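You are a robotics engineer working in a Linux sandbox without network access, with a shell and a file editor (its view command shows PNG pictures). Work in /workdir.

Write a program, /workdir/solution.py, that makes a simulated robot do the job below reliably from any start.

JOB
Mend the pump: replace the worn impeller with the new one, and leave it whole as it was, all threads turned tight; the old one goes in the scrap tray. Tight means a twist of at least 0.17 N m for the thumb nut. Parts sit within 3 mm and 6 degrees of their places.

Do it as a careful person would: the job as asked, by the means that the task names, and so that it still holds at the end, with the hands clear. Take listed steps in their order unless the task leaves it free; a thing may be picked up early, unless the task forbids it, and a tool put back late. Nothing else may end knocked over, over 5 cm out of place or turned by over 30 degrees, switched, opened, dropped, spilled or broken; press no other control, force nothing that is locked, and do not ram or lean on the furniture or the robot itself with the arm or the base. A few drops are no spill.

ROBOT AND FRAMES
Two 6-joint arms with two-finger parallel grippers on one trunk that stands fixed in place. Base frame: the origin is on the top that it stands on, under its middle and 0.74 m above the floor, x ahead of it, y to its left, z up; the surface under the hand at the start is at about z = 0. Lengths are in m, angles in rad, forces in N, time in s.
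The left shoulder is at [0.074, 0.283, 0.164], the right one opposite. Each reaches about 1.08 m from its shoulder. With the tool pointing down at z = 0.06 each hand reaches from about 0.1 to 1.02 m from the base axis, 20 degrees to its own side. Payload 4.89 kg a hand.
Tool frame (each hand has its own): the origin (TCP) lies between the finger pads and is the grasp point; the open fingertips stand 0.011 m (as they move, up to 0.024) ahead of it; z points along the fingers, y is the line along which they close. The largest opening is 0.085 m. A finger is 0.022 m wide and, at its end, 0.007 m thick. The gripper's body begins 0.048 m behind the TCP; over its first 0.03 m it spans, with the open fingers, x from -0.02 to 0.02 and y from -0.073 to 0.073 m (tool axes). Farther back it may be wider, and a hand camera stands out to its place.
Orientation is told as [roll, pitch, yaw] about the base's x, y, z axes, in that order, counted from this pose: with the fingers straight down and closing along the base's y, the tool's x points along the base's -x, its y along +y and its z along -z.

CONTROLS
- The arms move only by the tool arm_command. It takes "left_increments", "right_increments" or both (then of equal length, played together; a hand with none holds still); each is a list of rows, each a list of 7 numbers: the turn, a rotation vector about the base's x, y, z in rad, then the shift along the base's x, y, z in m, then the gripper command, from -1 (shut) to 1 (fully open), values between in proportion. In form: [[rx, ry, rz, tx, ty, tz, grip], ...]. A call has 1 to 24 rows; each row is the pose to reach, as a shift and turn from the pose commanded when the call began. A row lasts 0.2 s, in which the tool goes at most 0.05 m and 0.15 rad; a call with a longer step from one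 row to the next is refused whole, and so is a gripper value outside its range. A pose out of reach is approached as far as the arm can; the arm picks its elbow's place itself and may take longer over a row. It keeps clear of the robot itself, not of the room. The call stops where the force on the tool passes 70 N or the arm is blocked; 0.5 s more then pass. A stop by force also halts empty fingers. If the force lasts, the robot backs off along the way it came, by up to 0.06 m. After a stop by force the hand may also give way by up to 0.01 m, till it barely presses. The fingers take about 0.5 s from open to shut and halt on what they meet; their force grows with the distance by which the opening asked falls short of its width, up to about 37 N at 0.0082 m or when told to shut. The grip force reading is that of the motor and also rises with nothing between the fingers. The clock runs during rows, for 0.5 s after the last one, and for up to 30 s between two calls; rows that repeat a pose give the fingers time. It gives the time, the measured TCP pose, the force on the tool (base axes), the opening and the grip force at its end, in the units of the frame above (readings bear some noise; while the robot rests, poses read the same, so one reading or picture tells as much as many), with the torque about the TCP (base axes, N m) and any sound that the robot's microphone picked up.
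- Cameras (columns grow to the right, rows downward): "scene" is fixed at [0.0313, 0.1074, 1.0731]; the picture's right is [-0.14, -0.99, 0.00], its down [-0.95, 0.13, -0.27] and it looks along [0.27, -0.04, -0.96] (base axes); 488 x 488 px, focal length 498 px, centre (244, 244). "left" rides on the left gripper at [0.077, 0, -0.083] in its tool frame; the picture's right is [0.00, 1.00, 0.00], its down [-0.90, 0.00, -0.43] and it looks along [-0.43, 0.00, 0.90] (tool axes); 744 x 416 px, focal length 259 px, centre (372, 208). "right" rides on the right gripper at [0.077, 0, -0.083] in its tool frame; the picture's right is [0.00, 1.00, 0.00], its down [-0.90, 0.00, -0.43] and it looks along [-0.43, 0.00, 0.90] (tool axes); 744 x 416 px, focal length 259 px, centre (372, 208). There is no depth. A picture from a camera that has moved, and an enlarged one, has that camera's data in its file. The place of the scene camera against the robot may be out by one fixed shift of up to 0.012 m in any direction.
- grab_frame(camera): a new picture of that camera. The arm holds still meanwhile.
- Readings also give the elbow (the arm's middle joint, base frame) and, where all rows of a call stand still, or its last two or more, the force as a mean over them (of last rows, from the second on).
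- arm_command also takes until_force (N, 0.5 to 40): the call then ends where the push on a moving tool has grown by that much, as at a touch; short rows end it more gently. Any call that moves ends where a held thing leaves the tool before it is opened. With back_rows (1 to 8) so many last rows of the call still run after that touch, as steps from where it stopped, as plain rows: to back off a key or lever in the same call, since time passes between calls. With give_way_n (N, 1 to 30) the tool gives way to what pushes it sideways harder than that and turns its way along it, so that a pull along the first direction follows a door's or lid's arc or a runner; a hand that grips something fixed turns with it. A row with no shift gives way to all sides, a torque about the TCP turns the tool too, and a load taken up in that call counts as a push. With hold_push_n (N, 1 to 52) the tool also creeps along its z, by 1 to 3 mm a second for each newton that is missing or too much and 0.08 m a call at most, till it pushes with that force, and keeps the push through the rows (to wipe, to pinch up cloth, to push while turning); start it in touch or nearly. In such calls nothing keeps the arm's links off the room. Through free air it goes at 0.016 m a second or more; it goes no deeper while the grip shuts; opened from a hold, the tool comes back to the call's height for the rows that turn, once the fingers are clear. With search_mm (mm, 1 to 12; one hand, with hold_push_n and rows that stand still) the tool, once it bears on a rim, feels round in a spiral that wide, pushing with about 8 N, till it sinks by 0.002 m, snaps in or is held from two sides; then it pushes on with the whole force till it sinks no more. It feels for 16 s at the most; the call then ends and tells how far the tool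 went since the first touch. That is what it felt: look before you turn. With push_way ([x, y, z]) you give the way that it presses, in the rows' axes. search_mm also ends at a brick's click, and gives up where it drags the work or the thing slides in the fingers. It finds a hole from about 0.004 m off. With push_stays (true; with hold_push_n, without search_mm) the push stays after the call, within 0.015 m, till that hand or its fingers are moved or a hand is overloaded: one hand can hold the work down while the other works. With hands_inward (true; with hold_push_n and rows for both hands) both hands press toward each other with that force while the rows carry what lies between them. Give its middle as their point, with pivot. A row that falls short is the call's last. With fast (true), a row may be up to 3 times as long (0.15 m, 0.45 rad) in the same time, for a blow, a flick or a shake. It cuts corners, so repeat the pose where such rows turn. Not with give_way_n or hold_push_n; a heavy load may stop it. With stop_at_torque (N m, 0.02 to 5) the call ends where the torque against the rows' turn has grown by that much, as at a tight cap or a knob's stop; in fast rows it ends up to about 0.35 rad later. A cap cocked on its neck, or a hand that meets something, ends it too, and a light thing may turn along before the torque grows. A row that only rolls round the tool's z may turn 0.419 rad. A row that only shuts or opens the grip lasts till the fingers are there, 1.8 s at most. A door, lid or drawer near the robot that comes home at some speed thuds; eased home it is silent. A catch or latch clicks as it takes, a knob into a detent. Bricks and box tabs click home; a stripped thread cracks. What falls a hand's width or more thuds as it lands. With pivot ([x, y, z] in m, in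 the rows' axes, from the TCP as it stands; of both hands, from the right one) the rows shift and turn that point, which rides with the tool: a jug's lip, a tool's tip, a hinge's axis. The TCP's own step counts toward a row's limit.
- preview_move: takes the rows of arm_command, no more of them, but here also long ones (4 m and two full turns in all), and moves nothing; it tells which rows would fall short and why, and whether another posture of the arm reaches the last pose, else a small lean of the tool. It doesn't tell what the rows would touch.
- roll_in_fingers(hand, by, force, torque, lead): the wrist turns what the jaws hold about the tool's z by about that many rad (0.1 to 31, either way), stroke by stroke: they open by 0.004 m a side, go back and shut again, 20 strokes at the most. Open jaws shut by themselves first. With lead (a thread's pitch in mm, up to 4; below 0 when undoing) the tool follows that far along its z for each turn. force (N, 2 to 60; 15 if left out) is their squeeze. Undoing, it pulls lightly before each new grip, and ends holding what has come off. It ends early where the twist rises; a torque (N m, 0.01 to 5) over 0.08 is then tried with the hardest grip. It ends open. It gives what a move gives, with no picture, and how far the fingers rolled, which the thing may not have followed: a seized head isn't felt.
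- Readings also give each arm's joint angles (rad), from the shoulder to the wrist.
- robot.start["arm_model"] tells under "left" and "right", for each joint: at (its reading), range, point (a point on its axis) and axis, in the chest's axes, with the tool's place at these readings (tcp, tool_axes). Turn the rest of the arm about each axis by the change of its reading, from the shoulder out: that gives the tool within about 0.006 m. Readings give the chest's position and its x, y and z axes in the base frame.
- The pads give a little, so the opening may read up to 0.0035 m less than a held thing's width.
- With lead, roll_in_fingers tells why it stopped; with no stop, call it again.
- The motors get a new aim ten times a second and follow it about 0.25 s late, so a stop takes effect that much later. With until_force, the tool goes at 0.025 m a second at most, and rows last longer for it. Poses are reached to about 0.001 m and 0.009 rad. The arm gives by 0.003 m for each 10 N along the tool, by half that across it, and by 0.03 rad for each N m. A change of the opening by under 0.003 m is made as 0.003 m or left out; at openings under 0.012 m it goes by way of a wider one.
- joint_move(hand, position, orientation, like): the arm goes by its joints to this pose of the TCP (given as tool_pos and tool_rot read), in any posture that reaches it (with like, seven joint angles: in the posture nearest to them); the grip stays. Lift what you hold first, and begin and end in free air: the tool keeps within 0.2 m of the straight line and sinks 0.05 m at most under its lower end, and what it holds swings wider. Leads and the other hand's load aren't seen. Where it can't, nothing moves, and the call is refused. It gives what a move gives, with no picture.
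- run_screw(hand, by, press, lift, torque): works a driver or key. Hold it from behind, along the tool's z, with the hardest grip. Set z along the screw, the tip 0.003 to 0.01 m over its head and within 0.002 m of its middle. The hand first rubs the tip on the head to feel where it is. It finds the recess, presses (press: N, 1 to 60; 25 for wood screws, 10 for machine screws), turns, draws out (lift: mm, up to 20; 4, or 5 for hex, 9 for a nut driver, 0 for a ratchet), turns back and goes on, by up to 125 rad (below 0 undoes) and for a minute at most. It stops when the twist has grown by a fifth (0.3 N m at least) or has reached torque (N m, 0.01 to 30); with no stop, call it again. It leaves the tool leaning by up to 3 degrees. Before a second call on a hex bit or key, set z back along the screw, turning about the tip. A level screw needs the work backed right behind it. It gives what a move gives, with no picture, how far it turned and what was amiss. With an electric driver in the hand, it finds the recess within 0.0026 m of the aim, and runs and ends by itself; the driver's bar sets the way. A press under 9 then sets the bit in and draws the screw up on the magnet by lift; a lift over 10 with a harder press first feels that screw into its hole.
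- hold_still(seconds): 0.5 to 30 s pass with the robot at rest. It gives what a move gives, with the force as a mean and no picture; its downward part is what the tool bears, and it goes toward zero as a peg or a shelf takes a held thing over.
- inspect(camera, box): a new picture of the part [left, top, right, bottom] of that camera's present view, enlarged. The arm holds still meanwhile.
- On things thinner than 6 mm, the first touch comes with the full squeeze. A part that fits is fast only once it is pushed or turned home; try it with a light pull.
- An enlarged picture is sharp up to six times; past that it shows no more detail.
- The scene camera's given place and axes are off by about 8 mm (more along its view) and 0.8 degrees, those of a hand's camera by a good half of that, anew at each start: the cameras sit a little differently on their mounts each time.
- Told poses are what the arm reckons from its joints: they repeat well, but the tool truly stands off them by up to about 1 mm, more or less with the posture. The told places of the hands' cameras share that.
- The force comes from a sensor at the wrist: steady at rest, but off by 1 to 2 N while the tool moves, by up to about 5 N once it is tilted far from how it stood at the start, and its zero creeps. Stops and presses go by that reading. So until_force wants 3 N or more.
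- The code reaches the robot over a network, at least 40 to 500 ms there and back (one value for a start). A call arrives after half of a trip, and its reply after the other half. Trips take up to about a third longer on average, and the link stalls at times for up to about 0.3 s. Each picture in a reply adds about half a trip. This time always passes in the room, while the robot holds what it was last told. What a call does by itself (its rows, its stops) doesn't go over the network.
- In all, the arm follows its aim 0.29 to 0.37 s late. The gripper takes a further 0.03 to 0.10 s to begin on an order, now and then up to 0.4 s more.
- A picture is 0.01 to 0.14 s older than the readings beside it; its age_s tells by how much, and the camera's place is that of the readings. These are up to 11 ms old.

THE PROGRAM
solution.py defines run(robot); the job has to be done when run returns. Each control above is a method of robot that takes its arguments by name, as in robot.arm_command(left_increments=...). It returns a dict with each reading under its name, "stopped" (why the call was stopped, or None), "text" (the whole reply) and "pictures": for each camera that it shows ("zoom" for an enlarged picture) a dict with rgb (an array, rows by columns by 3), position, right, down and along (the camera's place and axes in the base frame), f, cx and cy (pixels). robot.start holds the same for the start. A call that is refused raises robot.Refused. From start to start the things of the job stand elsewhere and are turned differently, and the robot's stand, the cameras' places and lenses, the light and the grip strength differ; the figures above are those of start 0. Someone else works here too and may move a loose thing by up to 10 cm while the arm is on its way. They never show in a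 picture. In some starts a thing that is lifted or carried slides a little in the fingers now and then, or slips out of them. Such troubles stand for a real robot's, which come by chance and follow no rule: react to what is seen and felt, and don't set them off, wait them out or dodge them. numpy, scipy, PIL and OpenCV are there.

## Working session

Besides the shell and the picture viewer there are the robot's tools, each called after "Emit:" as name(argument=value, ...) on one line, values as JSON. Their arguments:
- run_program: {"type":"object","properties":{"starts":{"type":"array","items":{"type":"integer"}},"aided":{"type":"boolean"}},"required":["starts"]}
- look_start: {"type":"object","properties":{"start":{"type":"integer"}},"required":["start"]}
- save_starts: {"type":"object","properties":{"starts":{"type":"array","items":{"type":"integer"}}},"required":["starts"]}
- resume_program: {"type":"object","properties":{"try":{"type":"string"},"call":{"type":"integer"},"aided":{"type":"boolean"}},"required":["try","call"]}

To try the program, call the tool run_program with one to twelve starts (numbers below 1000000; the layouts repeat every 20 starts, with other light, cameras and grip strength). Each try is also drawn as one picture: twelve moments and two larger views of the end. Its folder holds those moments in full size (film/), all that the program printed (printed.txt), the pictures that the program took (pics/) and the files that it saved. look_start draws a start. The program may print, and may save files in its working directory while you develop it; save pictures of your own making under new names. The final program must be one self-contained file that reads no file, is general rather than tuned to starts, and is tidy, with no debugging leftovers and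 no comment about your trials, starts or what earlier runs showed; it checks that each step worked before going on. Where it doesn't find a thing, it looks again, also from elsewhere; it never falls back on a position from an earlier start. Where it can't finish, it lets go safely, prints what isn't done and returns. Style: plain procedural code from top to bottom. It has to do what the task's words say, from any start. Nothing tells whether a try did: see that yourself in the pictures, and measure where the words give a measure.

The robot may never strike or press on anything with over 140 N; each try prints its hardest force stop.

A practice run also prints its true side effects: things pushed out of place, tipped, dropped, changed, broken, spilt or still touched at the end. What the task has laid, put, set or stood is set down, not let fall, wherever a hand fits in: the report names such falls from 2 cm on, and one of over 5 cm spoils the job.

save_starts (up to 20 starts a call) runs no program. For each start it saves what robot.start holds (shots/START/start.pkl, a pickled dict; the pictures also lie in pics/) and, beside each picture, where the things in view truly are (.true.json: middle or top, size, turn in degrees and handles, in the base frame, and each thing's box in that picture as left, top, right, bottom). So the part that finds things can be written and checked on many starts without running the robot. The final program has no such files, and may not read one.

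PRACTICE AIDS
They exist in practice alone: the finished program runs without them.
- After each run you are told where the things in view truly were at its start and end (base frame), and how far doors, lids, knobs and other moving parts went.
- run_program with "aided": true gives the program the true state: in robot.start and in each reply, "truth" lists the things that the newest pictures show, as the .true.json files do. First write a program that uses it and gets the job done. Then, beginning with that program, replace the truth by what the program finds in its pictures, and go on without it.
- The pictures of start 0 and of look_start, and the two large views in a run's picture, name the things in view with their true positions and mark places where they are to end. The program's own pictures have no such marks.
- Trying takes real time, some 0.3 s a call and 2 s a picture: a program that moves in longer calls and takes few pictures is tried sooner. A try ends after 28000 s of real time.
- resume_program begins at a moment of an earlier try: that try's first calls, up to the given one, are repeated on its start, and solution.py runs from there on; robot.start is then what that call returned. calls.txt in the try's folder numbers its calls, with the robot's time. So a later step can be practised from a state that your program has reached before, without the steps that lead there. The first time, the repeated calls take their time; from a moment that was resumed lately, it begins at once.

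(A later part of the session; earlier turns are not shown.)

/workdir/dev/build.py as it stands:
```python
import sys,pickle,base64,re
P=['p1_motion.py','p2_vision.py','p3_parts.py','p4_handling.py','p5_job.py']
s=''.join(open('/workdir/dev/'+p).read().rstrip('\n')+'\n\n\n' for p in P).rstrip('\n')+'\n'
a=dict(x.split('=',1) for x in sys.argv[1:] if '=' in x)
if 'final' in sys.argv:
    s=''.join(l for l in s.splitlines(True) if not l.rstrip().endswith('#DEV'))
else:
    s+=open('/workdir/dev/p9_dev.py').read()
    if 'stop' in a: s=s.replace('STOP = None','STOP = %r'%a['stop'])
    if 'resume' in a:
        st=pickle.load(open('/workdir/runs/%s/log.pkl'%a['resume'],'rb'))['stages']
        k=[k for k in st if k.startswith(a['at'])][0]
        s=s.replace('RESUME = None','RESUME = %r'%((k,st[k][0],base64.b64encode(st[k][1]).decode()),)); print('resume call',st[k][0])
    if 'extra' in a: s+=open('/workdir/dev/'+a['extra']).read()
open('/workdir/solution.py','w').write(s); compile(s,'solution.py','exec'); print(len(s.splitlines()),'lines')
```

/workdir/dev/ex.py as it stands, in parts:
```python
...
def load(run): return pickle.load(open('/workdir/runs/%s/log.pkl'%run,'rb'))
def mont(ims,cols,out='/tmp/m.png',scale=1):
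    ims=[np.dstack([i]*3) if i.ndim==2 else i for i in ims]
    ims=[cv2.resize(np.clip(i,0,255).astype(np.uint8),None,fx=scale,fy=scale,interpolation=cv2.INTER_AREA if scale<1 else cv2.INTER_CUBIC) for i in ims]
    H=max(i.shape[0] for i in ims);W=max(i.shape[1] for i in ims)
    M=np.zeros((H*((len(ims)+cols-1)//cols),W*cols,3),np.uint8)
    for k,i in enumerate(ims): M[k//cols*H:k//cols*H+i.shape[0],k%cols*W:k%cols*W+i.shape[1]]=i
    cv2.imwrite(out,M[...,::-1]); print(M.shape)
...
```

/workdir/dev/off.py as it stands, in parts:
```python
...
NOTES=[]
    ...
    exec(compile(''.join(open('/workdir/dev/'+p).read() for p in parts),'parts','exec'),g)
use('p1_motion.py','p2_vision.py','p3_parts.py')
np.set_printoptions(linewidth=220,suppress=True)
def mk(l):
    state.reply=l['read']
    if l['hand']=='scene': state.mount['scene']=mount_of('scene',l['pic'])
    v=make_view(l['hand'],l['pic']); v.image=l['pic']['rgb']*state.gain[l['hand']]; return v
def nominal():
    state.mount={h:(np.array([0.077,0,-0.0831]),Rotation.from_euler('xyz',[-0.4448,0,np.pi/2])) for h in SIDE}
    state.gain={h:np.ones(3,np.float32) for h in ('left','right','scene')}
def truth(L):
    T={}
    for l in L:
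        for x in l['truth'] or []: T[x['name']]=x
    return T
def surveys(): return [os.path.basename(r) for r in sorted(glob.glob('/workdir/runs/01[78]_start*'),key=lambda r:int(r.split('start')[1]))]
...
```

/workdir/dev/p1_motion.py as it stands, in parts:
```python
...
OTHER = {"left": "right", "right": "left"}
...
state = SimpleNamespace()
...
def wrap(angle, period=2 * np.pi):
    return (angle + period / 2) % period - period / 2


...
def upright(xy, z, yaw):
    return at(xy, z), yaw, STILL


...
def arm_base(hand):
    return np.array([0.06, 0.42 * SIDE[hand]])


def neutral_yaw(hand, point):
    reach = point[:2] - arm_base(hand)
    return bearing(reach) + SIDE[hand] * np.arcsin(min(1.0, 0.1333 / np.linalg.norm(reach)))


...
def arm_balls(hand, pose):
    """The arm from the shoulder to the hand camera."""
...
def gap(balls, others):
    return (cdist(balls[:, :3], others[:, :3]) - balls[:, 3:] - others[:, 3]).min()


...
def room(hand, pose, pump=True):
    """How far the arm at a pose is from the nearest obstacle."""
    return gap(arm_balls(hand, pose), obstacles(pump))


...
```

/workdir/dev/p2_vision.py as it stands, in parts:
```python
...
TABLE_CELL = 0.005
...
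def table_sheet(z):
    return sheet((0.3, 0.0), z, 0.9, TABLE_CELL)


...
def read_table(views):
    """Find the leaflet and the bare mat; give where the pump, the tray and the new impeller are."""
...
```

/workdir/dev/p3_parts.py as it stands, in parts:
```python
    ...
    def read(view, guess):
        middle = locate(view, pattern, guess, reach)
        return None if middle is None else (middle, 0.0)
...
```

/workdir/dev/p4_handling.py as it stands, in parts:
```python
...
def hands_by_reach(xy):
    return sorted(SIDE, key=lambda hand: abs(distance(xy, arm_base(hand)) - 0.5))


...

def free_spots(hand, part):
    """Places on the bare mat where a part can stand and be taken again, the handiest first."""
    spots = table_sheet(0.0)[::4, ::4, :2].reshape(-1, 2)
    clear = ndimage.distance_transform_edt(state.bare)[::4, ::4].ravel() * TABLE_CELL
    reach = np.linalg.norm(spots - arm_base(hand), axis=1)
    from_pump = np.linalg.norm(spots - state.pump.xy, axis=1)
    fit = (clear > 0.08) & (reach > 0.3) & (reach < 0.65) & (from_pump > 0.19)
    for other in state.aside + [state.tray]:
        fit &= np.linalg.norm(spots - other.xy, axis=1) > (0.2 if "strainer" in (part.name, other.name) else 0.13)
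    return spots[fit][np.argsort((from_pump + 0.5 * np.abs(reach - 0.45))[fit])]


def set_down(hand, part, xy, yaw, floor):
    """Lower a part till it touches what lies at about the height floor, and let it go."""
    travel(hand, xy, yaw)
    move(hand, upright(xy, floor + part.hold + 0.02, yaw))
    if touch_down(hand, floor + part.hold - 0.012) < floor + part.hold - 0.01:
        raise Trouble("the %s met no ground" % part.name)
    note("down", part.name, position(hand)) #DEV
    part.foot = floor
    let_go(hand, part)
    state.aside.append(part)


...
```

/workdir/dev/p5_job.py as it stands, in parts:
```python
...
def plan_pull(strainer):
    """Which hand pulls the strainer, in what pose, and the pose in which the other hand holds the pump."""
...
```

```bash
cd /workdir/dev; sed -i "s/use('p1_motion.py','p2_vision.py','p3_parts.py')/use('p1_motion.py','p2_vision.py','p3_parts.py','p4_handling.py','p5_job.py')/" off.py; cat > t12.py <<'E'
from off import *
import off
off.rest=lambda h:None; off.can_go=lambda *a:True
for r in surveys():
    L=load(r); T=truth(L[:11]); nominal()
    V=[mk(l) for l in L if l['tag'] in('survey','scene')]
    P=read_table(V)
    state.pump=SimpleNamespace(xy=P[0],heading=np.radians(T['pump strainer']['yaw']),closed=True); state.tray=SimpleNamespace(name='tray',xy=P[1])
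    new=SimpleNamespace(name='new impeller',xy=P[2]); state.aside=[new]
    st=SimpleNamespace(name='strainer',seat=.131,hold=.083); t=time.time()
    h,pull,pinch=plan_pull(st); o=OTHER[h]
    print(r[-2:],np.round(P[0],2),'σ',round(np.degrees(wrap(state.pump.heading+np.pi/2))),h,'cost %.4f'%NOTES[-1][1],'room %.3f gap %.3f'%(room(o,pinch,False),gap(arm_balls(o,pinch),arm_balls(h,pull))),'lean',np.round(pinch[2],2)[:2],'tw %.2f'%(pinch[1]-neutral_yaw(o,pinch[0])),end=' ')
    hh=hands_by_reach(P[0])[0]
    for part,hand in ((st,h),(SimpleNamespace(name='nut',hold=.04),hh),(SimpleNamespace(name='nut',hold=.04),hh),(SimpleNamespace(name='cover',hold=.03),hh),(SimpleNamespace(name='new',hold=.04),'left')):
        S=free_spots(hand,part); got=None
        for k,xy in enumerate(S):
            poses = [upright(xy, part.hold, neutral_yaw(hand, xy) + turn) for turn in np.linspace(-2.4, 2.4, 7)]
            if min(room(hand, pose) for pose in poses) >= 0.03: got=xy; break
        print(hand[0],None if got is None else np.round(got,2),'%d/%d'%(k,len(S)),end=' ')
        if got is not None: part.xy=got; state.aside.append(part)
    print('%.1fs'%(time.time()-t))
E
python3 t12.py
```

```text
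20 [0.21 0.06] σ -23 left cost -0.0148 room 0.121 gap 0.059 lean [0.2  0.46] tw 1.86 l [ 0.44 -0.1 ] 1/60 r [0.04 0.22] 9/83 r [ 0.4 -0.3] 0/70 r [ 0.54 -0.28] 0/30 l [0.44 0.5 ] 3/59 0.2s
21 [0.22 0.  ] σ -8 left cost -0.0137 room 0.100 gap 0.039 lean [0.07 0.5 ] tw 2.22 l [0.46 0.34] 5/90 l [0.48 0.54] 2/29 l None 1/2 l None 1/2 l None 1/2 0.2s
22 [0.14 0.08] σ -34 left cost -0.0158 room 0.133 gap 0.059 lean [0.28 0.41] tw 1.54 l [0.34 0.06] 0/62 r [ 0.2  -0.12] 1/109 r [ 0.5  -0.22] 3/100 r [ 0.46 -0.36] 0/46 l [0.5  0.52] 5/25 0.2s
23 [ 0.57 -0.1 ] σ -100 left cost -0.0168 room 0.097 gap 0.059 lean [ 0.49 -0.09] tw 1.17 l [0.68 0.3 ] 3/38 r [ 0.38 -0.48] 1/43 r None 14/15 r None 14/15 l [0.34 0.24] 7/41 0.3s
24 [0.2  0.08] σ 2 left cost -0.0136 room 0.116 gap 0.039 lean [-0.02  0.5 ] tw 2.24 l [0.38 0.  ] 1/55 r [ 0.14 -0.12] 3/79 r [0.04 0.22] 0/70 r [ 0.46 -0.3 ] 4/68 l [0.52 0.42] 5/45 0.2s
25 [0.34 0.04] σ 23 right cost -0.0088 room 0.033 gap 0.034 lean [-0.43  0.15] tw -2.25 r [ 0.14 -0.12] 32/132 l [0.14 0.12] 2/30 l [0.48 0.52] 0/19 l [0.36 0.6 ] 0/2 l None 0/0 0.3s
26 [0.34 0.06] σ -42 left cost -0.0152 room 0.026 gap 0.059 lean [0.33 0.37] tw 1.71 l [0.14 0.12] 18/103 l [ 0.18 -0.08] 0/85 l [0.5  0.44] 7/71 l [0.44 0.56] 5/20 l [0.6  0.54] 5/10 0.3s
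27 [0.19 0.02] σ -61 left cost -0.0167 room 0.152 gap 0.059 lean [0.44 0.24] tw 1.24 l [0.38 0.08] 0/83 r [0.06 0.22] 15/123 r [ 0.44 -0.22] 3/108 r [ 0.5  -0.34] 0/67 l [0.48 0.46] 11/69 0.3s
28 [ 0.68 -0.04] σ 115 right cost -0.0180 room 0.055 gap 0.059 lean [-0.45 -0.21] tw -0.73 r [0.46 0.02] 0/11 r [ 0.36 -0.36] 1/10 r [ 0.38 -0.52] 0/3 r None 0/0 l [0.64 0.32] 0/109 0.1s
29 [ 0.66 -0.06] σ -130 left cost -0.0184 room 0.085 gap 0.059 lean [ 0.38 -0.32] tw 0.57 l [0.68 0.3 ] 0/40 r [ 0.48 -0.14] 0/37 r [ 0.48 -0.62] 0/35 r [ 0.34 -0.54] 0/13 l [0.42 0.3 ] 0/33 0.1s
30 [0.2  0.05] σ -64 left cost -0.0169 room 0.147 gap 0.059 lean [0.45 0.22] tw 1.14 l [0.36 0.16] 0/53 r [ 0.38 -0.06] 1/140 r [0.08 0.22] 10/138 r [ 0.44 -0.24] 5/124 l [0.48 0.46] 12/53 0.3s
31 [ 0.2  -0.08] σ 172 left cost -0.0082 room 0.033 gap 0.057 lean [ 0.63 -0.42] tw -1.21 l [ 0.4 -0.1] 0/86 l [0.34 0.14] 0/86 l [0.48 0.1 ] 0/41 l [0.44 0.24] 0/11 l None 0/0 0.1s
32 [0.18 0.  ] σ 18 right cost -0.0144 room 0.129 gap 0.053 lean [-0.15  0.48] tw -2.00 r [0.04 0.22] 6/48 r [0.38 0.08] 3/65 r [ 0.5  -0.28] 0/60 r [ 0.4  -0.38] 0/22 l [0.48 0.42] 1/54 0.2s
33 [0.26 0.01] σ -48 left cost -0.0157 room 0.135 gap 0.059 lean [0.37 0.33] tw 1.59 l [0.48 0.48] 3/59 r [0.06 0.22] 13/107 r [ 0.56 -0.22] 4/90 r [ 0.46 -0.34] 0/54 l [ 0.22 -0.2 ] 2/7 0.2s
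34 [0.26 0.08] σ -21 left cost -0.0145 room 0.085 gap 0.059 lean [0.18 0.47] tw 1.94 l [0.48 0.4 ] 3/63 r [0.08 0.2 ] 9/167 r [ 0.42 -0.22] 9/146 r [ 0.54 -0.28] 9/87 l [0.58 0.58] 11/12 0.3s
35 [0.18 0.05] σ 45 right cost -0.0157 room 0.172 gap 0.059 lean [-0.35  0.35] tw -1.63 r [ 0.38 -0.02] 1/71 r [ 0.46 -0.26] 2/79 r [ 0.52 -0.38] 1/31 r [ 0.38 -0.42] 1/2 l [ 0.18 -0.16] 3/21 0.2s
36 [0.32 0.02] σ -11 left cost -0.0105 room 0.040 gap 0.034 lean [0.39 0.24] tw 2.33 l [0.52 0.46] 19/54 r [ 0.44 -0.28] 33/139 r [0.08 0.2 ] 36/73 r [ 0.56 -0.34] 9/33 l [0.34 0.58] 13/15 0.7s
37 [0.18 0.04] σ 24 right cost -0.0146 room 0.150 gap 0.054 lean [-0.2   0.46] tw -1.96 r [ 0.38 -0.02] 0/81 r [0.04 0.22] 0/92 r [ 0.4  -0.28] 2/90 r [ 0.52 -0.34] 1/39 l [0.48 0.36] 1/86 0.2s
38 [0.18 0.08] σ -22 left cost -0.0149 room 0.133 gap 0.059 lean [0.19 0.46] tw 1.82 l [0.38 0.1 ] 0/60 r [ 0.14 -0.12] 5/120 r [ 0.48 -0.24] 0/110 r [ 0.42 -0.36] 0/49 l [0.48 0.48] 4/44 0.2s
39 [0.28 0.08] σ -8 left cost -0.0137 room 0.059 gap 0.042 lean [0.07 0.5 ] tw 2.20 l [ 0.18 -0.1 ] 4/93 r [0.04 0.22] 14/90 r [ 0.52 -0.3 ] 2/72 r [ 0.4  -0.38] 0/14 l [0.48 0.4 ] 3/72 0.2s
```

```bash
cd /workdir/dev; python3 - <<'E'
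s=open('p4_handling.py').read()
a=s.index('def free_spots'); b=s.index('def set_down')
s=s[:a]+'''def free_spots(hand, part):
    """Places on the bare mat where a part can stand and be taken again, the best first."""
    spots = table_sheet(0.0)[::4, ::4, :2].reshape(-1, 2)
    from_pump, reach, from_other_arm, from_trunk = cdist([state.pump.xy, arm_base(hand), arm_base(OTHER[hand]), (0, 0)], spots)
    spare = [ndimage.distance_transform_edt(state.bare)[::4, ::4].ravel() * TABLE_CELL - 0.058,
             from_pump - 0.17, reach - 0.27, 0.8 - reach, from_other_arm - 0.27, from_trunk - 0.16]
    for other in state.aside + [state.tray]:
        spare.append(np.linalg.norm(spots - other.xy, axis=1) - (0.17 if "strainer" in (part.name, other.name) else 0.09))
    spare = np.min(spare, axis=0)
    cost = from_pump + 0.5 * np.abs(reach - 0.45) - 6 * np.minimum(spare, 0.035)
    return spots[spare > 0][np.argsort(cost[spare > 0])]


'''+s[b:]
open('p4_handling.py','w').write(s)
E
cat >> t12.py <<'E'
    im=np.dstack([state.bare*120]*3).astype(np.uint8).copy()
    px=lambda p:(int((p[1]+0.9)/0.005),int((p[0]+0.6)/0.005))
    for p,c,rr in [(state.pump.xy,(255,255,255),11),(state.tray.xy,(255,0,0),14),(arm_base('left'),(255,0,255),14),(arm_base('right'),(255,0,255),14)]+[(q.xy,{'s':(0,100,255),'n':(255,255,0),'c':(0,0,0)}[q.name[0]] if q.name[:3]!='new' else (255,128,0),{'s':11,'n':3,'c':8}[q.name[0]]) for q in state.aside]: cv2.circle(im,px(p),rr,c,-1)
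    cv2.polylines(im,[np.array([px(state.leaflet[k]) for k in (0,1,5,4)])],True,(0,255,255))
    globals().setdefault('IMS',[]).append(im[::-1,::-1][40:320])
mont(IMS,5)
E
python3 t12.py | cut -c1-20,85-
```

```text
20 [0.21 0.06] σ -23 l [0.4  0.04] 2/227 r [ 0.42 -0.18] 0/209 r [ 0.5  -0.28] 3/164 r [ 0.38 -0.32] 7/109 l [0.46 0.52] 3/147 0.2s
21 [0.22 0.  ] σ -8 l [0.38 0.12] 2/177 l [0.48 0.36] 6/167 l [0.52 0.48] 6/119 l [0.44 0.58] 7/68 l [0.6  0.38] 9/43 0.3s
22 [0.14 0.08] σ -34 l [0.36 0.08] 0/185 r [ 0.2  -0.12] 0/204 r [ 0.3  -0.08] 0/175 r [ 0.5  -0.22] 5/174 l [0.5  0.56] 4/86 0.2s
23 [ 0.57 -0.1 ] σ - 1.17 l [0.7  0.06] 0/196 r [ 0.72 -0.26] 44/293 r [ 0.38 -0.48] 10/258 r [0.32 0.24] 31/224 l [0.64 0.3 ] 0/149 0.6s
24 [0.2  0.08] σ 2 l l [0.38 0.  ] 0/155 r [ 0.14 -0.12] 1/154 r [ 0.46 -0.3 ] 3/137 r [ 0.38 -0.4 ] 1/87 l [0.54 0.42] 2/113 0.2s
25 [0.34 0.04] σ 23 .25 r [ 0.16 -0.1 ] 0/174 l [0.14 0.12] 0/102 l [0.48 0.54] 4/88 l [ 0.46 -0.24] 5/46 l [0.36 0.6 ] 1/28 0.2s
26 [0.34 0.06] σ -42 l [ 0.18 -0.06] 1/173 l [0.14 0.14] 1/167 l [0.5  0.44] 2/156 l [0.46 0.56] 6/105 l [ 0.42 -0.26] 13/73 0.2s
27 [0.19 0.02] σ -61 l [0.38 0.1 ] 0/204 r [ 0.4 -0.1] 0/197 r [ 0.46 -0.24] 1/181 r [ 0.42 -0.36] 4/134 l [0.48 0.46] 9/139 0.2s
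28 [ 0.68 -0.04] σ 1 -0.73 r [0.48 0.02] 0/222 r [ 0.76 -0.24] 0/205 r [ 0.76 -0.36] 0/161 r [ 0.36 -0.34] 5/126 l [0.64 0.34] 13/258 0.2s
29 [ 0.66 -0.06] σ - 0.57 l [ 0.46 -0.02] 0/190 r [ 0.46 -0.64] 85/299 r [ 0.74 -0.52] 89/263 r [ 0.36 -0.4 ] 81/213 l [0.66 0.28] 1/192 1.4s
30 [0.2  0.05] σ -64 l [0.38 0.12] 0/149 r [ 0.38 -0.08] 3/206 r [ 0.46 -0.24] 3/198 r [ 0.12 -0.14] 3/146 l [0.5  0.48] 3/99 0.2s
31 [ 0.2  -0.08] σ 1-1.21 l [0.38 0.16] 0/169 l [ 0.4 -0.1] 0/65 l [ 0.48 -0.02] 0/48 l [0.56 0.08] 3/34 l [0.34 0.34] 3/19 0.2s
32 [0.18 0.  ] σ 18 .00 r [0.38 0.02] 0/109 r [ 0.5  -0.28] 0/111 r [ 0.4  -0.38] 0/74 r [ 0.52 -0.4 ] 0/35 l [0.48 0.42] 0/108 0.1s
33 [0.26 0.01] σ -48 l [ 0.2  -0.18] 5/140 r [ 0.5  -0.34] 4/172 r [ 0.56 -0.22] 7/116 r [ 0.38 -0.38] 3/76 l [0.48 0.5 ] 9/132 0.3s
34 [0.26 0.08] σ -21 l [0.5  0.42] 0/153 r [ 0.42 -0.22] 0/216 r [ 0.5  -0.32] 8/168 r [ 0.12 -0.14] 5/113 l [ 0.32 -0.28] 9/41 0.2s
35 [0.18 0.05] σ 45 .63 r [ 0.38 -0.02] 0/169 r [ 0.18 -0.16] 5/161 r [ 0.48 -0.28] 4/146 r [0.36 0.16] 3/94 l [0.52 0.48] 1/53 0.2s
36 [0.32 0.02] σ -11 l [0.14 0.12] 3/119 r [ 0.44 -0.28] 3/152 r [ 0.56 -0.32] 2/100 r [ 0.12 -0.14] 2/67 l [0.5 0.4] 3/100 0.2s
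37 [0.18 0.04] σ 24 .96 r [ 0.38 -0.02] 0/158 r [ 0.42 -0.28] 3/145 r [ 0.52 -0.36] 6/98 r [ 0.38 -0.4 ] 5/43 l [0.48 0.36] 3/157 0.2s
38 [0.18 0.08] σ -22 l [0.38 0.12] 0/141 r [ 0.18 -0.14] 2/197 r [ 0.5  -0.24] 2/174 r [ 0.44 -0.36] 2/121 l [0.5  0.48] 3/93 0.2s
39 [0.28 0.08] σ -8 l [ 0.18 -0.1 ] 0/172 r [ 0.52 -0.32] 7/128 r [ 0.4  -0.38] 5/73 r [ 0.6  -0.42] 9/39 l [0.48 0.4 ] 4/148 0.2s
(1120, 1805, 3)
```

View /tmp/m.png

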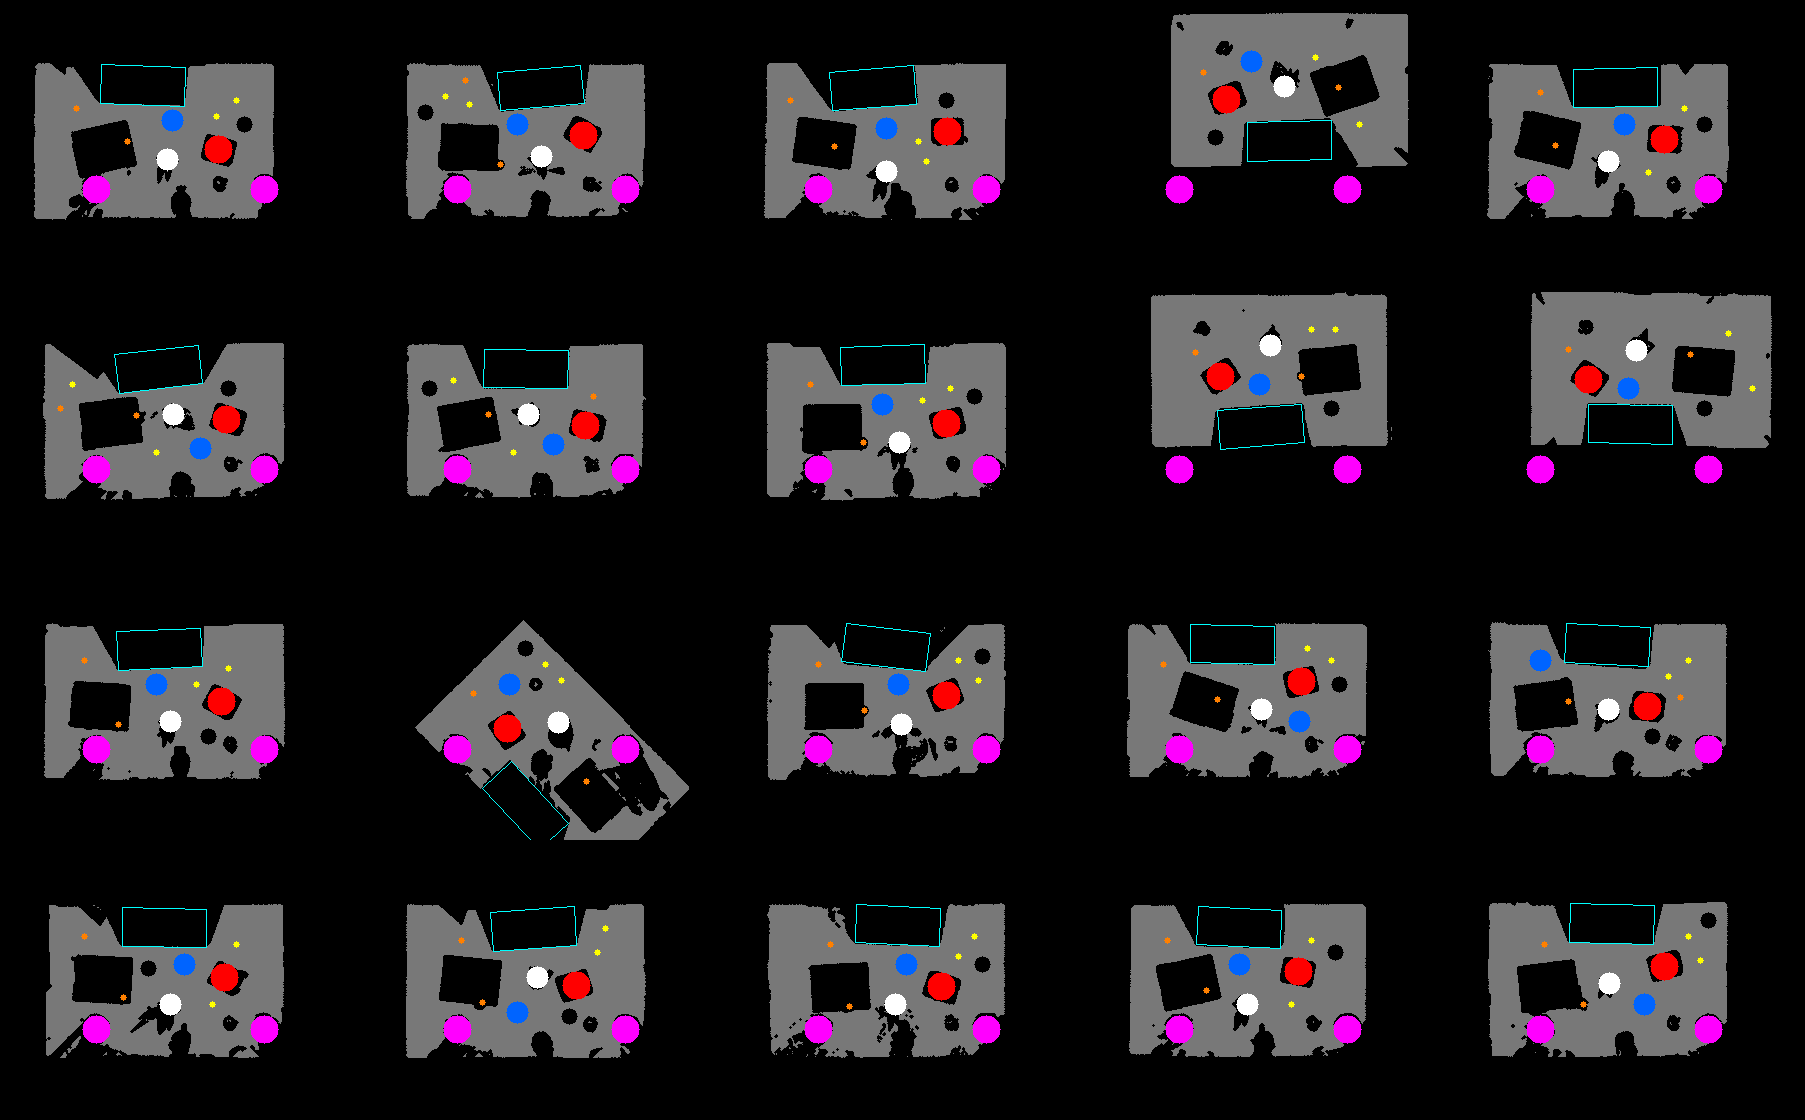

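```bash
cd /workdir/dev; python3 build.py
```

```text
1389 lines
```

Emit:
run_program(starts=[0,1,3,11], aided=true)

```text
start 0: the program ran to its end; ended at 1154 s after 714 calls; force stops 0; side effects: cp cover is still touched; picture: runs/019_start0/film.png
truly, at the start (base frame, m): roof cooler pump middle [0.213, 0.062, 0.083], turned -113.0 degrees; new impeller middle [0.296, 0.264, 0.021], turned -8.0 degrees; pump cover middle [0.207, 0.064, 0.159], turned -113.0 degrees; thumb nut middle [0.221, 0.098, 0.167], turned -113.0 degrees; thumb nut middle [0.194, 0.031, 0.167], turned -113.0 degrees; pump strainer middle [0.207, 0.064, 0.167], turned -113.0 degrees; scrap top [0.257, -0.187, 0.004], turned -104.0 degrees; pump leaflet middle [0.577, 0.187, 0.133], turned -91.0 degrees
truly, at the end (base frame, m): roof cooler pump middle [0.212, 0.063, 0.083], turned -108.0 degrees; new impeller middle [0.207, 0.064, 0.149], turned -118.0 degrees; pump cover middle [0.191, -0.008, 0.209], turned 68.0 degrees; thumb nut middle [0.4, 0.161, 0.013], turned -70.0 degrees; thumb nut middle [0.44, -0.24, 0.013], turned -71.0 degrees; pump strainer middle [0.38, -0.04, 0.036], turned -108.0 degrees; worn impeller middle [0.259, -0.184, 0.016], turned -143.0 degrees; scrap top [0.257, -0.187, 0.004], turned -104.0 degrees; teapot crown middle [0.1, -0.19, 0.018], turned -84.0 degrees; scrap tray middle [0.257, -0.187, 0.011], turned -104.0 degrees; pump leaflet middle [0.577, 0.187, 0.133], turned -91.0 degrees
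0641 0.15  ]
 685 1102.6 studs 71.5 234.7
 688 1109.7       TRUE pump cover (0.192 -0.009 0.208) 72 0
 688 1109.7 locate GASKET 0.6152 [0.2057 0.0641 0.15  ]
 688 1109.7 studs 72.75 263.4
 688 1109.7 pinpoint [0.206  0.0641 0.1574] [72.   71.5  72.75]
 692 1116.3       TRUE pump cover (0.295 0.035 0.358) 156 0
 692 1116.3 locate FLANGE 0.96 [0.2067 0.0633 0.129 ]
 695 1119.7       TRUE pump cover (0.277 0.04 0.208) 156 1
 695 1119.7 locate GASKET 0.5984 [0.2053 0.0641 0.15  ]
 695 1119.7 studs 72.75 232.6
 699 1128.1       TRUE pump cover (0.137 0.087 0.209) -24 0
 699 1128.1 locate GASKET 0.5815 [0.2057 0.0641 0.15  ]
 699 1128.1 studs 71.5 476.3
 699 1128.1 pinpoint [0.2054 0.0642 0.1417] [72.75 71.5 ]
 700 1128.1 preview right hand would fall short: row 12, 13, 14, 15, 16, 17, 18 (row 12: joint 6 at its end (1 is at the shoulder); short by 0.01 m and 2.042 rad; another posture of the arm 
 704 1134.6       TRUE pump cover (0.188 0.154 0.359) -87 0
 704 1134.6 locate FLANGE 0.9649 [0.2067 0.0643 0.129 ]
 707 1140.6       TRUE pump cover (0.278 0.041 0.208) 152 0
 707 1140.6 locate GASKET 0.6205 [0.2063 0.0645 0.15  ]
 707 1140.6 studs 72 239.4
 708 1140.6 preview right hand would fall short: row 6 (row 6: joint 6 at its end (1 is at the shoulder); short by 0.008 m and 1.553 rad; another posture of the arm reaches the last pose)
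 711 1146.0       TRUE pump cover (0.23 0.135 0.208) -118 0
 711 1146.0 locate GASKET 0.5727 [0.2059 0.0643 0.15  ]
 711 1146.0 studs 71.5 268.6
 714 1153.1       TRUE pump cover (0.191 -0.008 0.209) 68 0
 714 1153.1 locate GASKET 0.5858 [0.2057 0.0639 0.15  ]
 714 1153.1 studs 73.75 252.2
 714 1153.1 pinpoint [0.2059 0.0643 0.1563] [72.   71.5  73.75]
Traceback (most recent call last):
  File "solution.py", line 1299, in run
    step(*things)
    ~~~~^^^^^^^^^
  File "solution.py", line 1236, in fit_loose_part
    measure_pump(hand, read_chamber, GASKET_Z, 0.2 + part.hold,
    ~~~~~~~~~~~~^^^^^^^^^^^^^^^^^^^^^^^^^^^^^^^^^^^^^^^^^^^^^^^
  File "solution.py", line 713, in measure_pump
    raise Trouble("the pump could not be measured")
<run_path>.Trouble: the pump could not be measured
Stopped: the pump could not be measured. Not done: put the cover back; tighten the second nut; tighten the first nut; snap the strainer on; clear the hands.
END 714 1153.1

start 1: the program ran to its end; ended at 69 s after 61 calls; force stops 0; side effects: none; picture: runs/019_start1/film.png
truly, at the start (base frame, m): roof cooler pump middle [0.22, -0.001, 0.083], turned -98.0 degrees; new impeller middle [0.177, 0.205, 0.017], turned -149.0 degrees; pump cover middle [0.214, -0.001, 0.159], turned -98.0 degrees; thumb nut middle [0.219, 0.035, 0.167], turned -98.0 degrees; thumb nut middle [0.209, -0.036, 0.167], turned -98.0 degrees; pump strainer middle [0.214, -0.001, 0.167], turned -98.0 degrees; scrap top [0.334, -0.204, 0.004], turned -121.0 degrees; pump leaflet middle [0.559, 0.003, 0.133], turned -84.0 degrees
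truly, at the end (base frame, m): roof cooler pump middle [0.22, -0.001, 0.083], turned -98.0 degrees; new impeller middle [0.177, 0.205, 0.017], turned -149.0 degrees; pump cover middle [0.214, -0.001, 0.159], turned -98.0 degrees; thumb nut middle [0.219, 0.035, 0.167], turned -98.0 degrees; thumb nut middle [0.209, -0.036, 0.167], turned -98.0 degrees; pump strainer middle [0.214, -0.001, 0.167], turned -98.0 degrees; scrap top [0.334, -0.204, 0.004], turned -121.0 degrees
lder); short by 0.016 
  53   67.7 preview left hand would fall short: row 5, 6, 7, 8, 9, 10, 11, 12, 13, 14, 15, 16, 17, 18, 19, 20, 21, 22, 23, 24 (row 5: joint 6 at its end (1 is at the shoulder); short by 0.02
  54   67.7 preview right hand would fall short: row 6, 7, 8, 9, 10, 11, 12, 13, 14, 15, 16, 17, 18, 19, 20, 21, 22, 23, 24 (row 6: joint 6 at its end (1 is at the shoulder); short by 0.012 
  55   67.7 preview left hand would fall short: row 6, 7, 8, 9, 10, 11, 12, 13, 14, 15, 16, 17, 18, 19, 20, 21, 22, 23, 24 (row 6: joint 6 at its end (1 is at the shoulder); short by 0.019 m
  56   67.7 preview right hand would fall short: row 6, 7, 8, 9, 10, 11, 12, 13, 14, 15, 16, 17, 18, 19, 20, 21, 22, 23, 24 (row 6: joint 6 at its end (1 is at the shoulder); short by 0.013 
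  57   67.7 preview right hand would fall short: row 6, 7, 8, 9, 10, 11, 12, 13, 14, 15, 16, 17, 18, 19, 20, 21, 22, 23, 24 (row 6: joint 6 at its end (1 is at the shoulder); short by 0.021 
  58   67.7 preview left hand would fall short: row 5, 6, 7, 8, 9, 10, 11, 12, 13, 14, 15, 16, 17, 18, 19, 20, 21, 22, 23, 24 (row 5: joint 6 at its end (1 is at the shoulder); short by 0.01
  59   67.7 preview left hand would fall short: row 5, 6, 7, 8, 9, 10, 11, 12, 13, 14, 15, 16, 17, 18, 19, 20, 21, 22, 23, 24 (row 5: joint 6 at its end (1 is at the shoulder); short by 0.01
  60   67.7 preview right hand would fall short: row 5, 6, 7, 8, 9, 10, 11, 15, 16, 17, 18, 19, 20, 21, 22, 23, 24 (row 5: joint 6 at its end (1 is at the shoulder); short by 0.014 m and 0.9
  61   67.7 preview right hand would fall short: row 6, 7, 8, 9, 10, 11, 12, 13, 14, 15, 16, 17, 18, 19, 20, 21, 22, 23, 24 (row 6: joint 6 at its end (1 is at the shoulder); short by 0.01 m
Traceback (most recent call last):
  File "solution.py", line 1299, in run
    step(*things)
    ~~~~^^^^^^^^^
  File "solution.py", line 991, in remove_strainer
    looker, (hand, pull, pinch) = hand, plan_pull(strainer)
                                        ~~~~~~~~~^^^^^^^^^^
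  File "solution.py", line 957, in plan_pull
    raise Trouble("the pump cannot be held down")
<run_path>.Trouble: the pump cannot be held down
Stopped: the pump cannot be held down. Not done: take off the strainer; measure the pump; undo the first nut; undo the second nut; lift off the cover; put the worn impeller in the scrap tray; fit the new impeller; put the cover back; tighten the second nut; tighten the first nut; snap the strainer on; clear the hands.
END 61 67.7

start 3: the program ran to its end; ended at 445 s after 326 calls; force stops 0; side effects: none; picture: runs/019_start3/film.png
truly, at the start (base frame, m): roof cooler pump middle [0.578, -0.114, 0.083], turned 170.0 degrees; new impeller middle [0.567, -0.377, 0.021], turned -67.0 degrees; pump cover middle [0.579, -0.107, 0.159], turned 170.0 degrees; thumb nut middle [0.614, -0.113, 0.167], turned 170.0 degrees; thumb nut middle [0.543, -0.101, 0.167], turned 170.0 degrees; pump strainer middle [0.579, -0.107, 0.167], turned 170.0 degrees; scrap top [0.513, 0.175, 0.004], turned 110.0 degrees; scrap tray middle [0.513, 0.175, 0.011], turned 110.0 degrees; pump leaflet middle [0.305, -0.125, 0.133], turned 92.0 degrees; teapot crown middle [0.75, 0.19, 0.018], turned 96.0 degrees
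truly, at the end (base frame, m): roof cooler pump middle [0.576, -0.114, 0.083], turned 168.0 degrees; new impeller middle [0.567, -0.377, 0.021], turned -67.0 degrees; pump cover middle [0.578, -0.108, 0.159], turned 169.0 degrees; thumb nut middle [0.613, -0.115, 0.167], turned 169.0 degrees; thumb nut middle [0.542, -0.101, 0.167], turned 169.0 degrees; pump strainer middle [0.578, -0.108, 0.168], turned 166.0 degrees; scrap top [0.513, 0.175, 0.004], turned 110.0 degrees; pump leaflet middle [0.305, -0.125, 0.133], turned 92.0 degrees; scrap tray middle [0.513, 0.175, 0.011], turned 110.0 degrees; spares board middle [0.572, -0.404, 0.01], turned 109.0 degrees; teapot crown middle [0.75, 0.19, 0.018], turned 96.0 degrees
 pump cover (0.578 -0.108 0.159) 169 0
 258  353.4       TRUE thumb nut (0.613 -0.115 0.167) 169 0
 258  353.4       TRUE thumb nut (0.543 -0.101 0.167) 169 0
 258  353.4       TRUE pump strainer (0.578 -0.108 0.168) 167 0
 258  353.4 locate STRAINER_RIM 0.7698 [ 0.5777 -0.1084  0.185 ]
 273  365.9 locate STRAINER_RIM 0.7682 [ 0.5775 -0.1084  0.185 ]
 273  365.9 locate STRAINER_RIM 0.7566 [ 0.5775 -0.1084  0.185 ]
 273  365.9 locate STRAINER_RIM 0.7636 [ 0.5777 -0.108   0.185 ]
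 273  365.9 locate STRAINER_RIM 0.7755 [ 0.5777 -0.1082  0.185 ]
 273  365.9 mount left 4 0.1099 0.3035 [ 0.2497 -0.1391 -0.1786 -0.2941  0.638  -0.7991]
 273  365.9 spout 0.6502 -102
 273  365.9 pump [ 0.5777 -0.1083] -192
 276  375.0 plan -0.01687 left ([ 0.5777 -0.1083  0.214 ] -1.78 [0. 0. 0.]) ([ 0.5645 -0.1701  0.1104] 1.361 [ 0.4891 -0.104   0.    ])
 279  380.1 locate STRAINER_RIM 0.7737 [ 0.5781 -0.1077  0.185 ]
 290  400.9 pinch 0.000442 [ 0.5649 -0.1701  0.1106]
 293  405.3 pull 0.2152 0 None
 294  406.4 pull 0.2173 -0.6 None
 295  407.4 pull 0.2186 -0.9 None
 296  408.4 pull 0.2201 -1.1 None
 297  409.5 pull 0.222 -1 None
 298  410.5 pull 0.223 -0.9 None
 299  411.6 pull 0.225 -1.2 None
 300  412.6 pull 0.2262 -1.4 None
 301  413.7 pull 0.2274 -1.1 None
 302  414.7 pull 0.2294 -0.8 None
 303  415.8 pull 0.2306 -0.8 None
 304  416.8 pull 0.2322 -0.8 None
 305  417.9 pull 0.2338 -1 None
 306  418.9 pull 0.2352 -0.7 None
 307  420.0 pull 0.2367 -0.9 None
 308  421.0 pull 0.2383 -1 None
 309  422.1 pull 0.2396 -1.1 None
 310  423.1 pull 0.2412 -0.9 None
 311  424.2 pull 0.2427 -1.2 None
 312  425.3 pull 0.2445 -0.8 None
 313  426.4 pull 0.2454 -1.4 None
 314  427.4 pull 0.2472 -0.9 None
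 315  428.5 pull 0.2487 -0.9 None
 316  429.5 pull 0.2502 -0.7 None
 317  430.6 pull 0.2519 -0.7 None
 318  431.6 pull 0.2531 -0.9 None
 319  432.7 pull 0.2551 -0.7 None
 320  433.7 pull 0.2559 -0.9 None
Traceback (most recent call last):
  File "solution.py", line 1299, in run
    step(*things)
    ~~~~^^^^^^^^^
  File "solution.py", line 1011, in remove_strainer
    raise Trouble("the strainer did not come off")
<run_path>.Trouble: the strainer did not come off
Stopped: the strainer did not come off. Not done: take off the strainer; measure the pump; undo the first nut; undo the second nut; lift off the cover; put the worn impeller in the scrap tray; fit the new impeller; put the cover back; tighten the second nut; tighten the first nut; snap the strainer on; clear the hands.
END 326 445.3

start 11: the program ran to its end; ended at 97 s after 66 calls; force stops 0; side effects: none; picture: runs/019_start11/film.png
truly, at the start (base frame, m): roof cooler pump middle [0.18, -0.088, 0.083], turned 83.0 degrees; new impeller middle [-0.104, -0.227, 0.021], turned -150.0 degrees; pump cover middle [0.186, -0.089, 0.159], turned 83.0 degrees; thumb nut middle [0.182, -0.124, 0.167], turned 83.0 degrees; thumb nut middle [0.191, -0.053, 0.167], turned 83.0 degrees; pump strainer middle [0.186, -0.089, 0.167], turned 83.0 degrees; scrap top [0.156, 0.165, 0.004], turned 33.0 degrees; teapot crown middle [0.382, 0.028, 0.018], turned 51.0 degrees
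truly, at the end (base frame, m): roof cooler pump middle [0.18, -0.088, 0.083], turned 83.0 degrees; new impeller middle [-0.104, -0.227, 0.021], turned -150.0 degrees; pump cover middle [0.186, -0.089, 0.159], turned 83.0 degrees; thumb nut middle [0.182, -0.124, 0.167], turned 83.0 degrees; thumb nut middle [0.191, -0.053, 0.167], turned 83.0 degrees; pump strainer middle [0.186, -0.089, 0.167], turned 83.0 degrees; scrap top [0.156, 0.165, 0.004], turned 33.0 degrees; teapot crown middle [0.382, 0.028, 0.018], turned 51.0 degrees; scrap tray middle [0.156, 0.165, 0.011], turned 33.0 degrees; spares board middle [-0.169, -0.244, 0.01], turned 42.0 degrees; pump leaflet middle [-0.212, 0.079, 0.133], turned 44.0 degrees
65 0.004) 33 None
  29   40.7 ===== take off the strainer
  31   43.9 preview left hand would fall short: row 11, 12, 13, 14, 15, 16, 17, 18 (row 11: joint 6 at its end (1 is at the shoulder); short by 0.029 m and 1.187 rad; another posture of the 
  34   49.0       TRUE teapot crown (0.382 0.028 0.018) 51 0
  34   49.0 locate STRAINER_RIM 0.7677 [ 0.1928 -0.0882  0.185 ]
  37   54.4       TRUE scrap tray (0.156 0.165 0.011) 33 0
  49   64.7 locate STRAINER_RIM 0.7362 [ 0.1832 -0.0924  0.185 ]
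  49   64.7 locate STRAINER_RIM 0.7318 [ 0.1902 -0.0924  0.185 ]
  49   64.7 locate STRAINER_RIM 0.7474 [ 0.1898 -0.085   0.185 ]
  49   64.7 locate STRAINER_RIM 0.7401 [ 0.1828 -0.0854  0.185 ]
  49   64.7 mount left 4 0.07352 0.2941 [ 0.6406 -4.1671  0.6436  6.6306 -1.6114  1.1762]
  49   64.7 spout 0.6399 172
  49   64.7 pump [ 0.1865 -0.0888] 82
  52   73.4 preview right hand would fall short: row 14, 15, 16, 17, 18, 19, 20, 21, 22, 23, 24 (row 14: the arm would meet the robot's body; short by 0.022 m and 0.0 rad; another posture of
  53   73.4 preview right hand would fall short: row 14, 15, 16, 17, 18, 19, 20, 21, 22, 23, 24 (row 14: the arm would meet the robot's body; short by 0.005 m and 0.0 rad; another posture of
  54   73.4 plan -0.002923 left ([ 0.1865 -0.0888  0.214 ] -3.281 [0. 0. 0.]) ([ 0.1257 -0.0845  0.1107] -0.1931 [ 0.2934 -0.3503  0.    ])
  55   73.4 preview left hand would fall short: row 11, 12, 13, 14, 15, 16, 17, 18 (row 11: joint 6 at its end (1 is at the shoulder); short by 0.032 m and 1.309 rad; another posture of the 
  58   79.3 locate STRAINER_RIM 0.7676 [ 0.1875 -0.0872  0.185 ]
Traceback (most recent call last):
  File "solution.py", line 1299, in run
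    step(*things)
    ~~~~^^^^^^^^^
  File "solution.py", line 1003, in remove_strainer
    if hold_pump(OTHER[hand], pinch):
       ~~~~~~~~~^^^^^^^^^^^^^^^^^^^^
  File "solution.py", line 963, in hold_pump
    move(hand, way)
    ~~~~^^^^^^^^^^^
  File "solution.py", line 157, in move
    raise Trouble("the %s hand fell short of %s" % (hand, np.round(pose[0], 3)))
<run_path>.Trouble: the right hand fell short of [ 0.072 -0.13   0.38 ]
Stopped: the right hand fell short of [ 0.072 -0.13   0.38 ]. Not done: take off the strainer; measure the pump; undo the first nut; undo the second nut; lift off the cover; put the worn impeller in the scrap tray; fit the new impeller; put the cover back; tighten the second nut; tighten the first nut; snap the strainer on; clear the hands.
END 66 97.1
```

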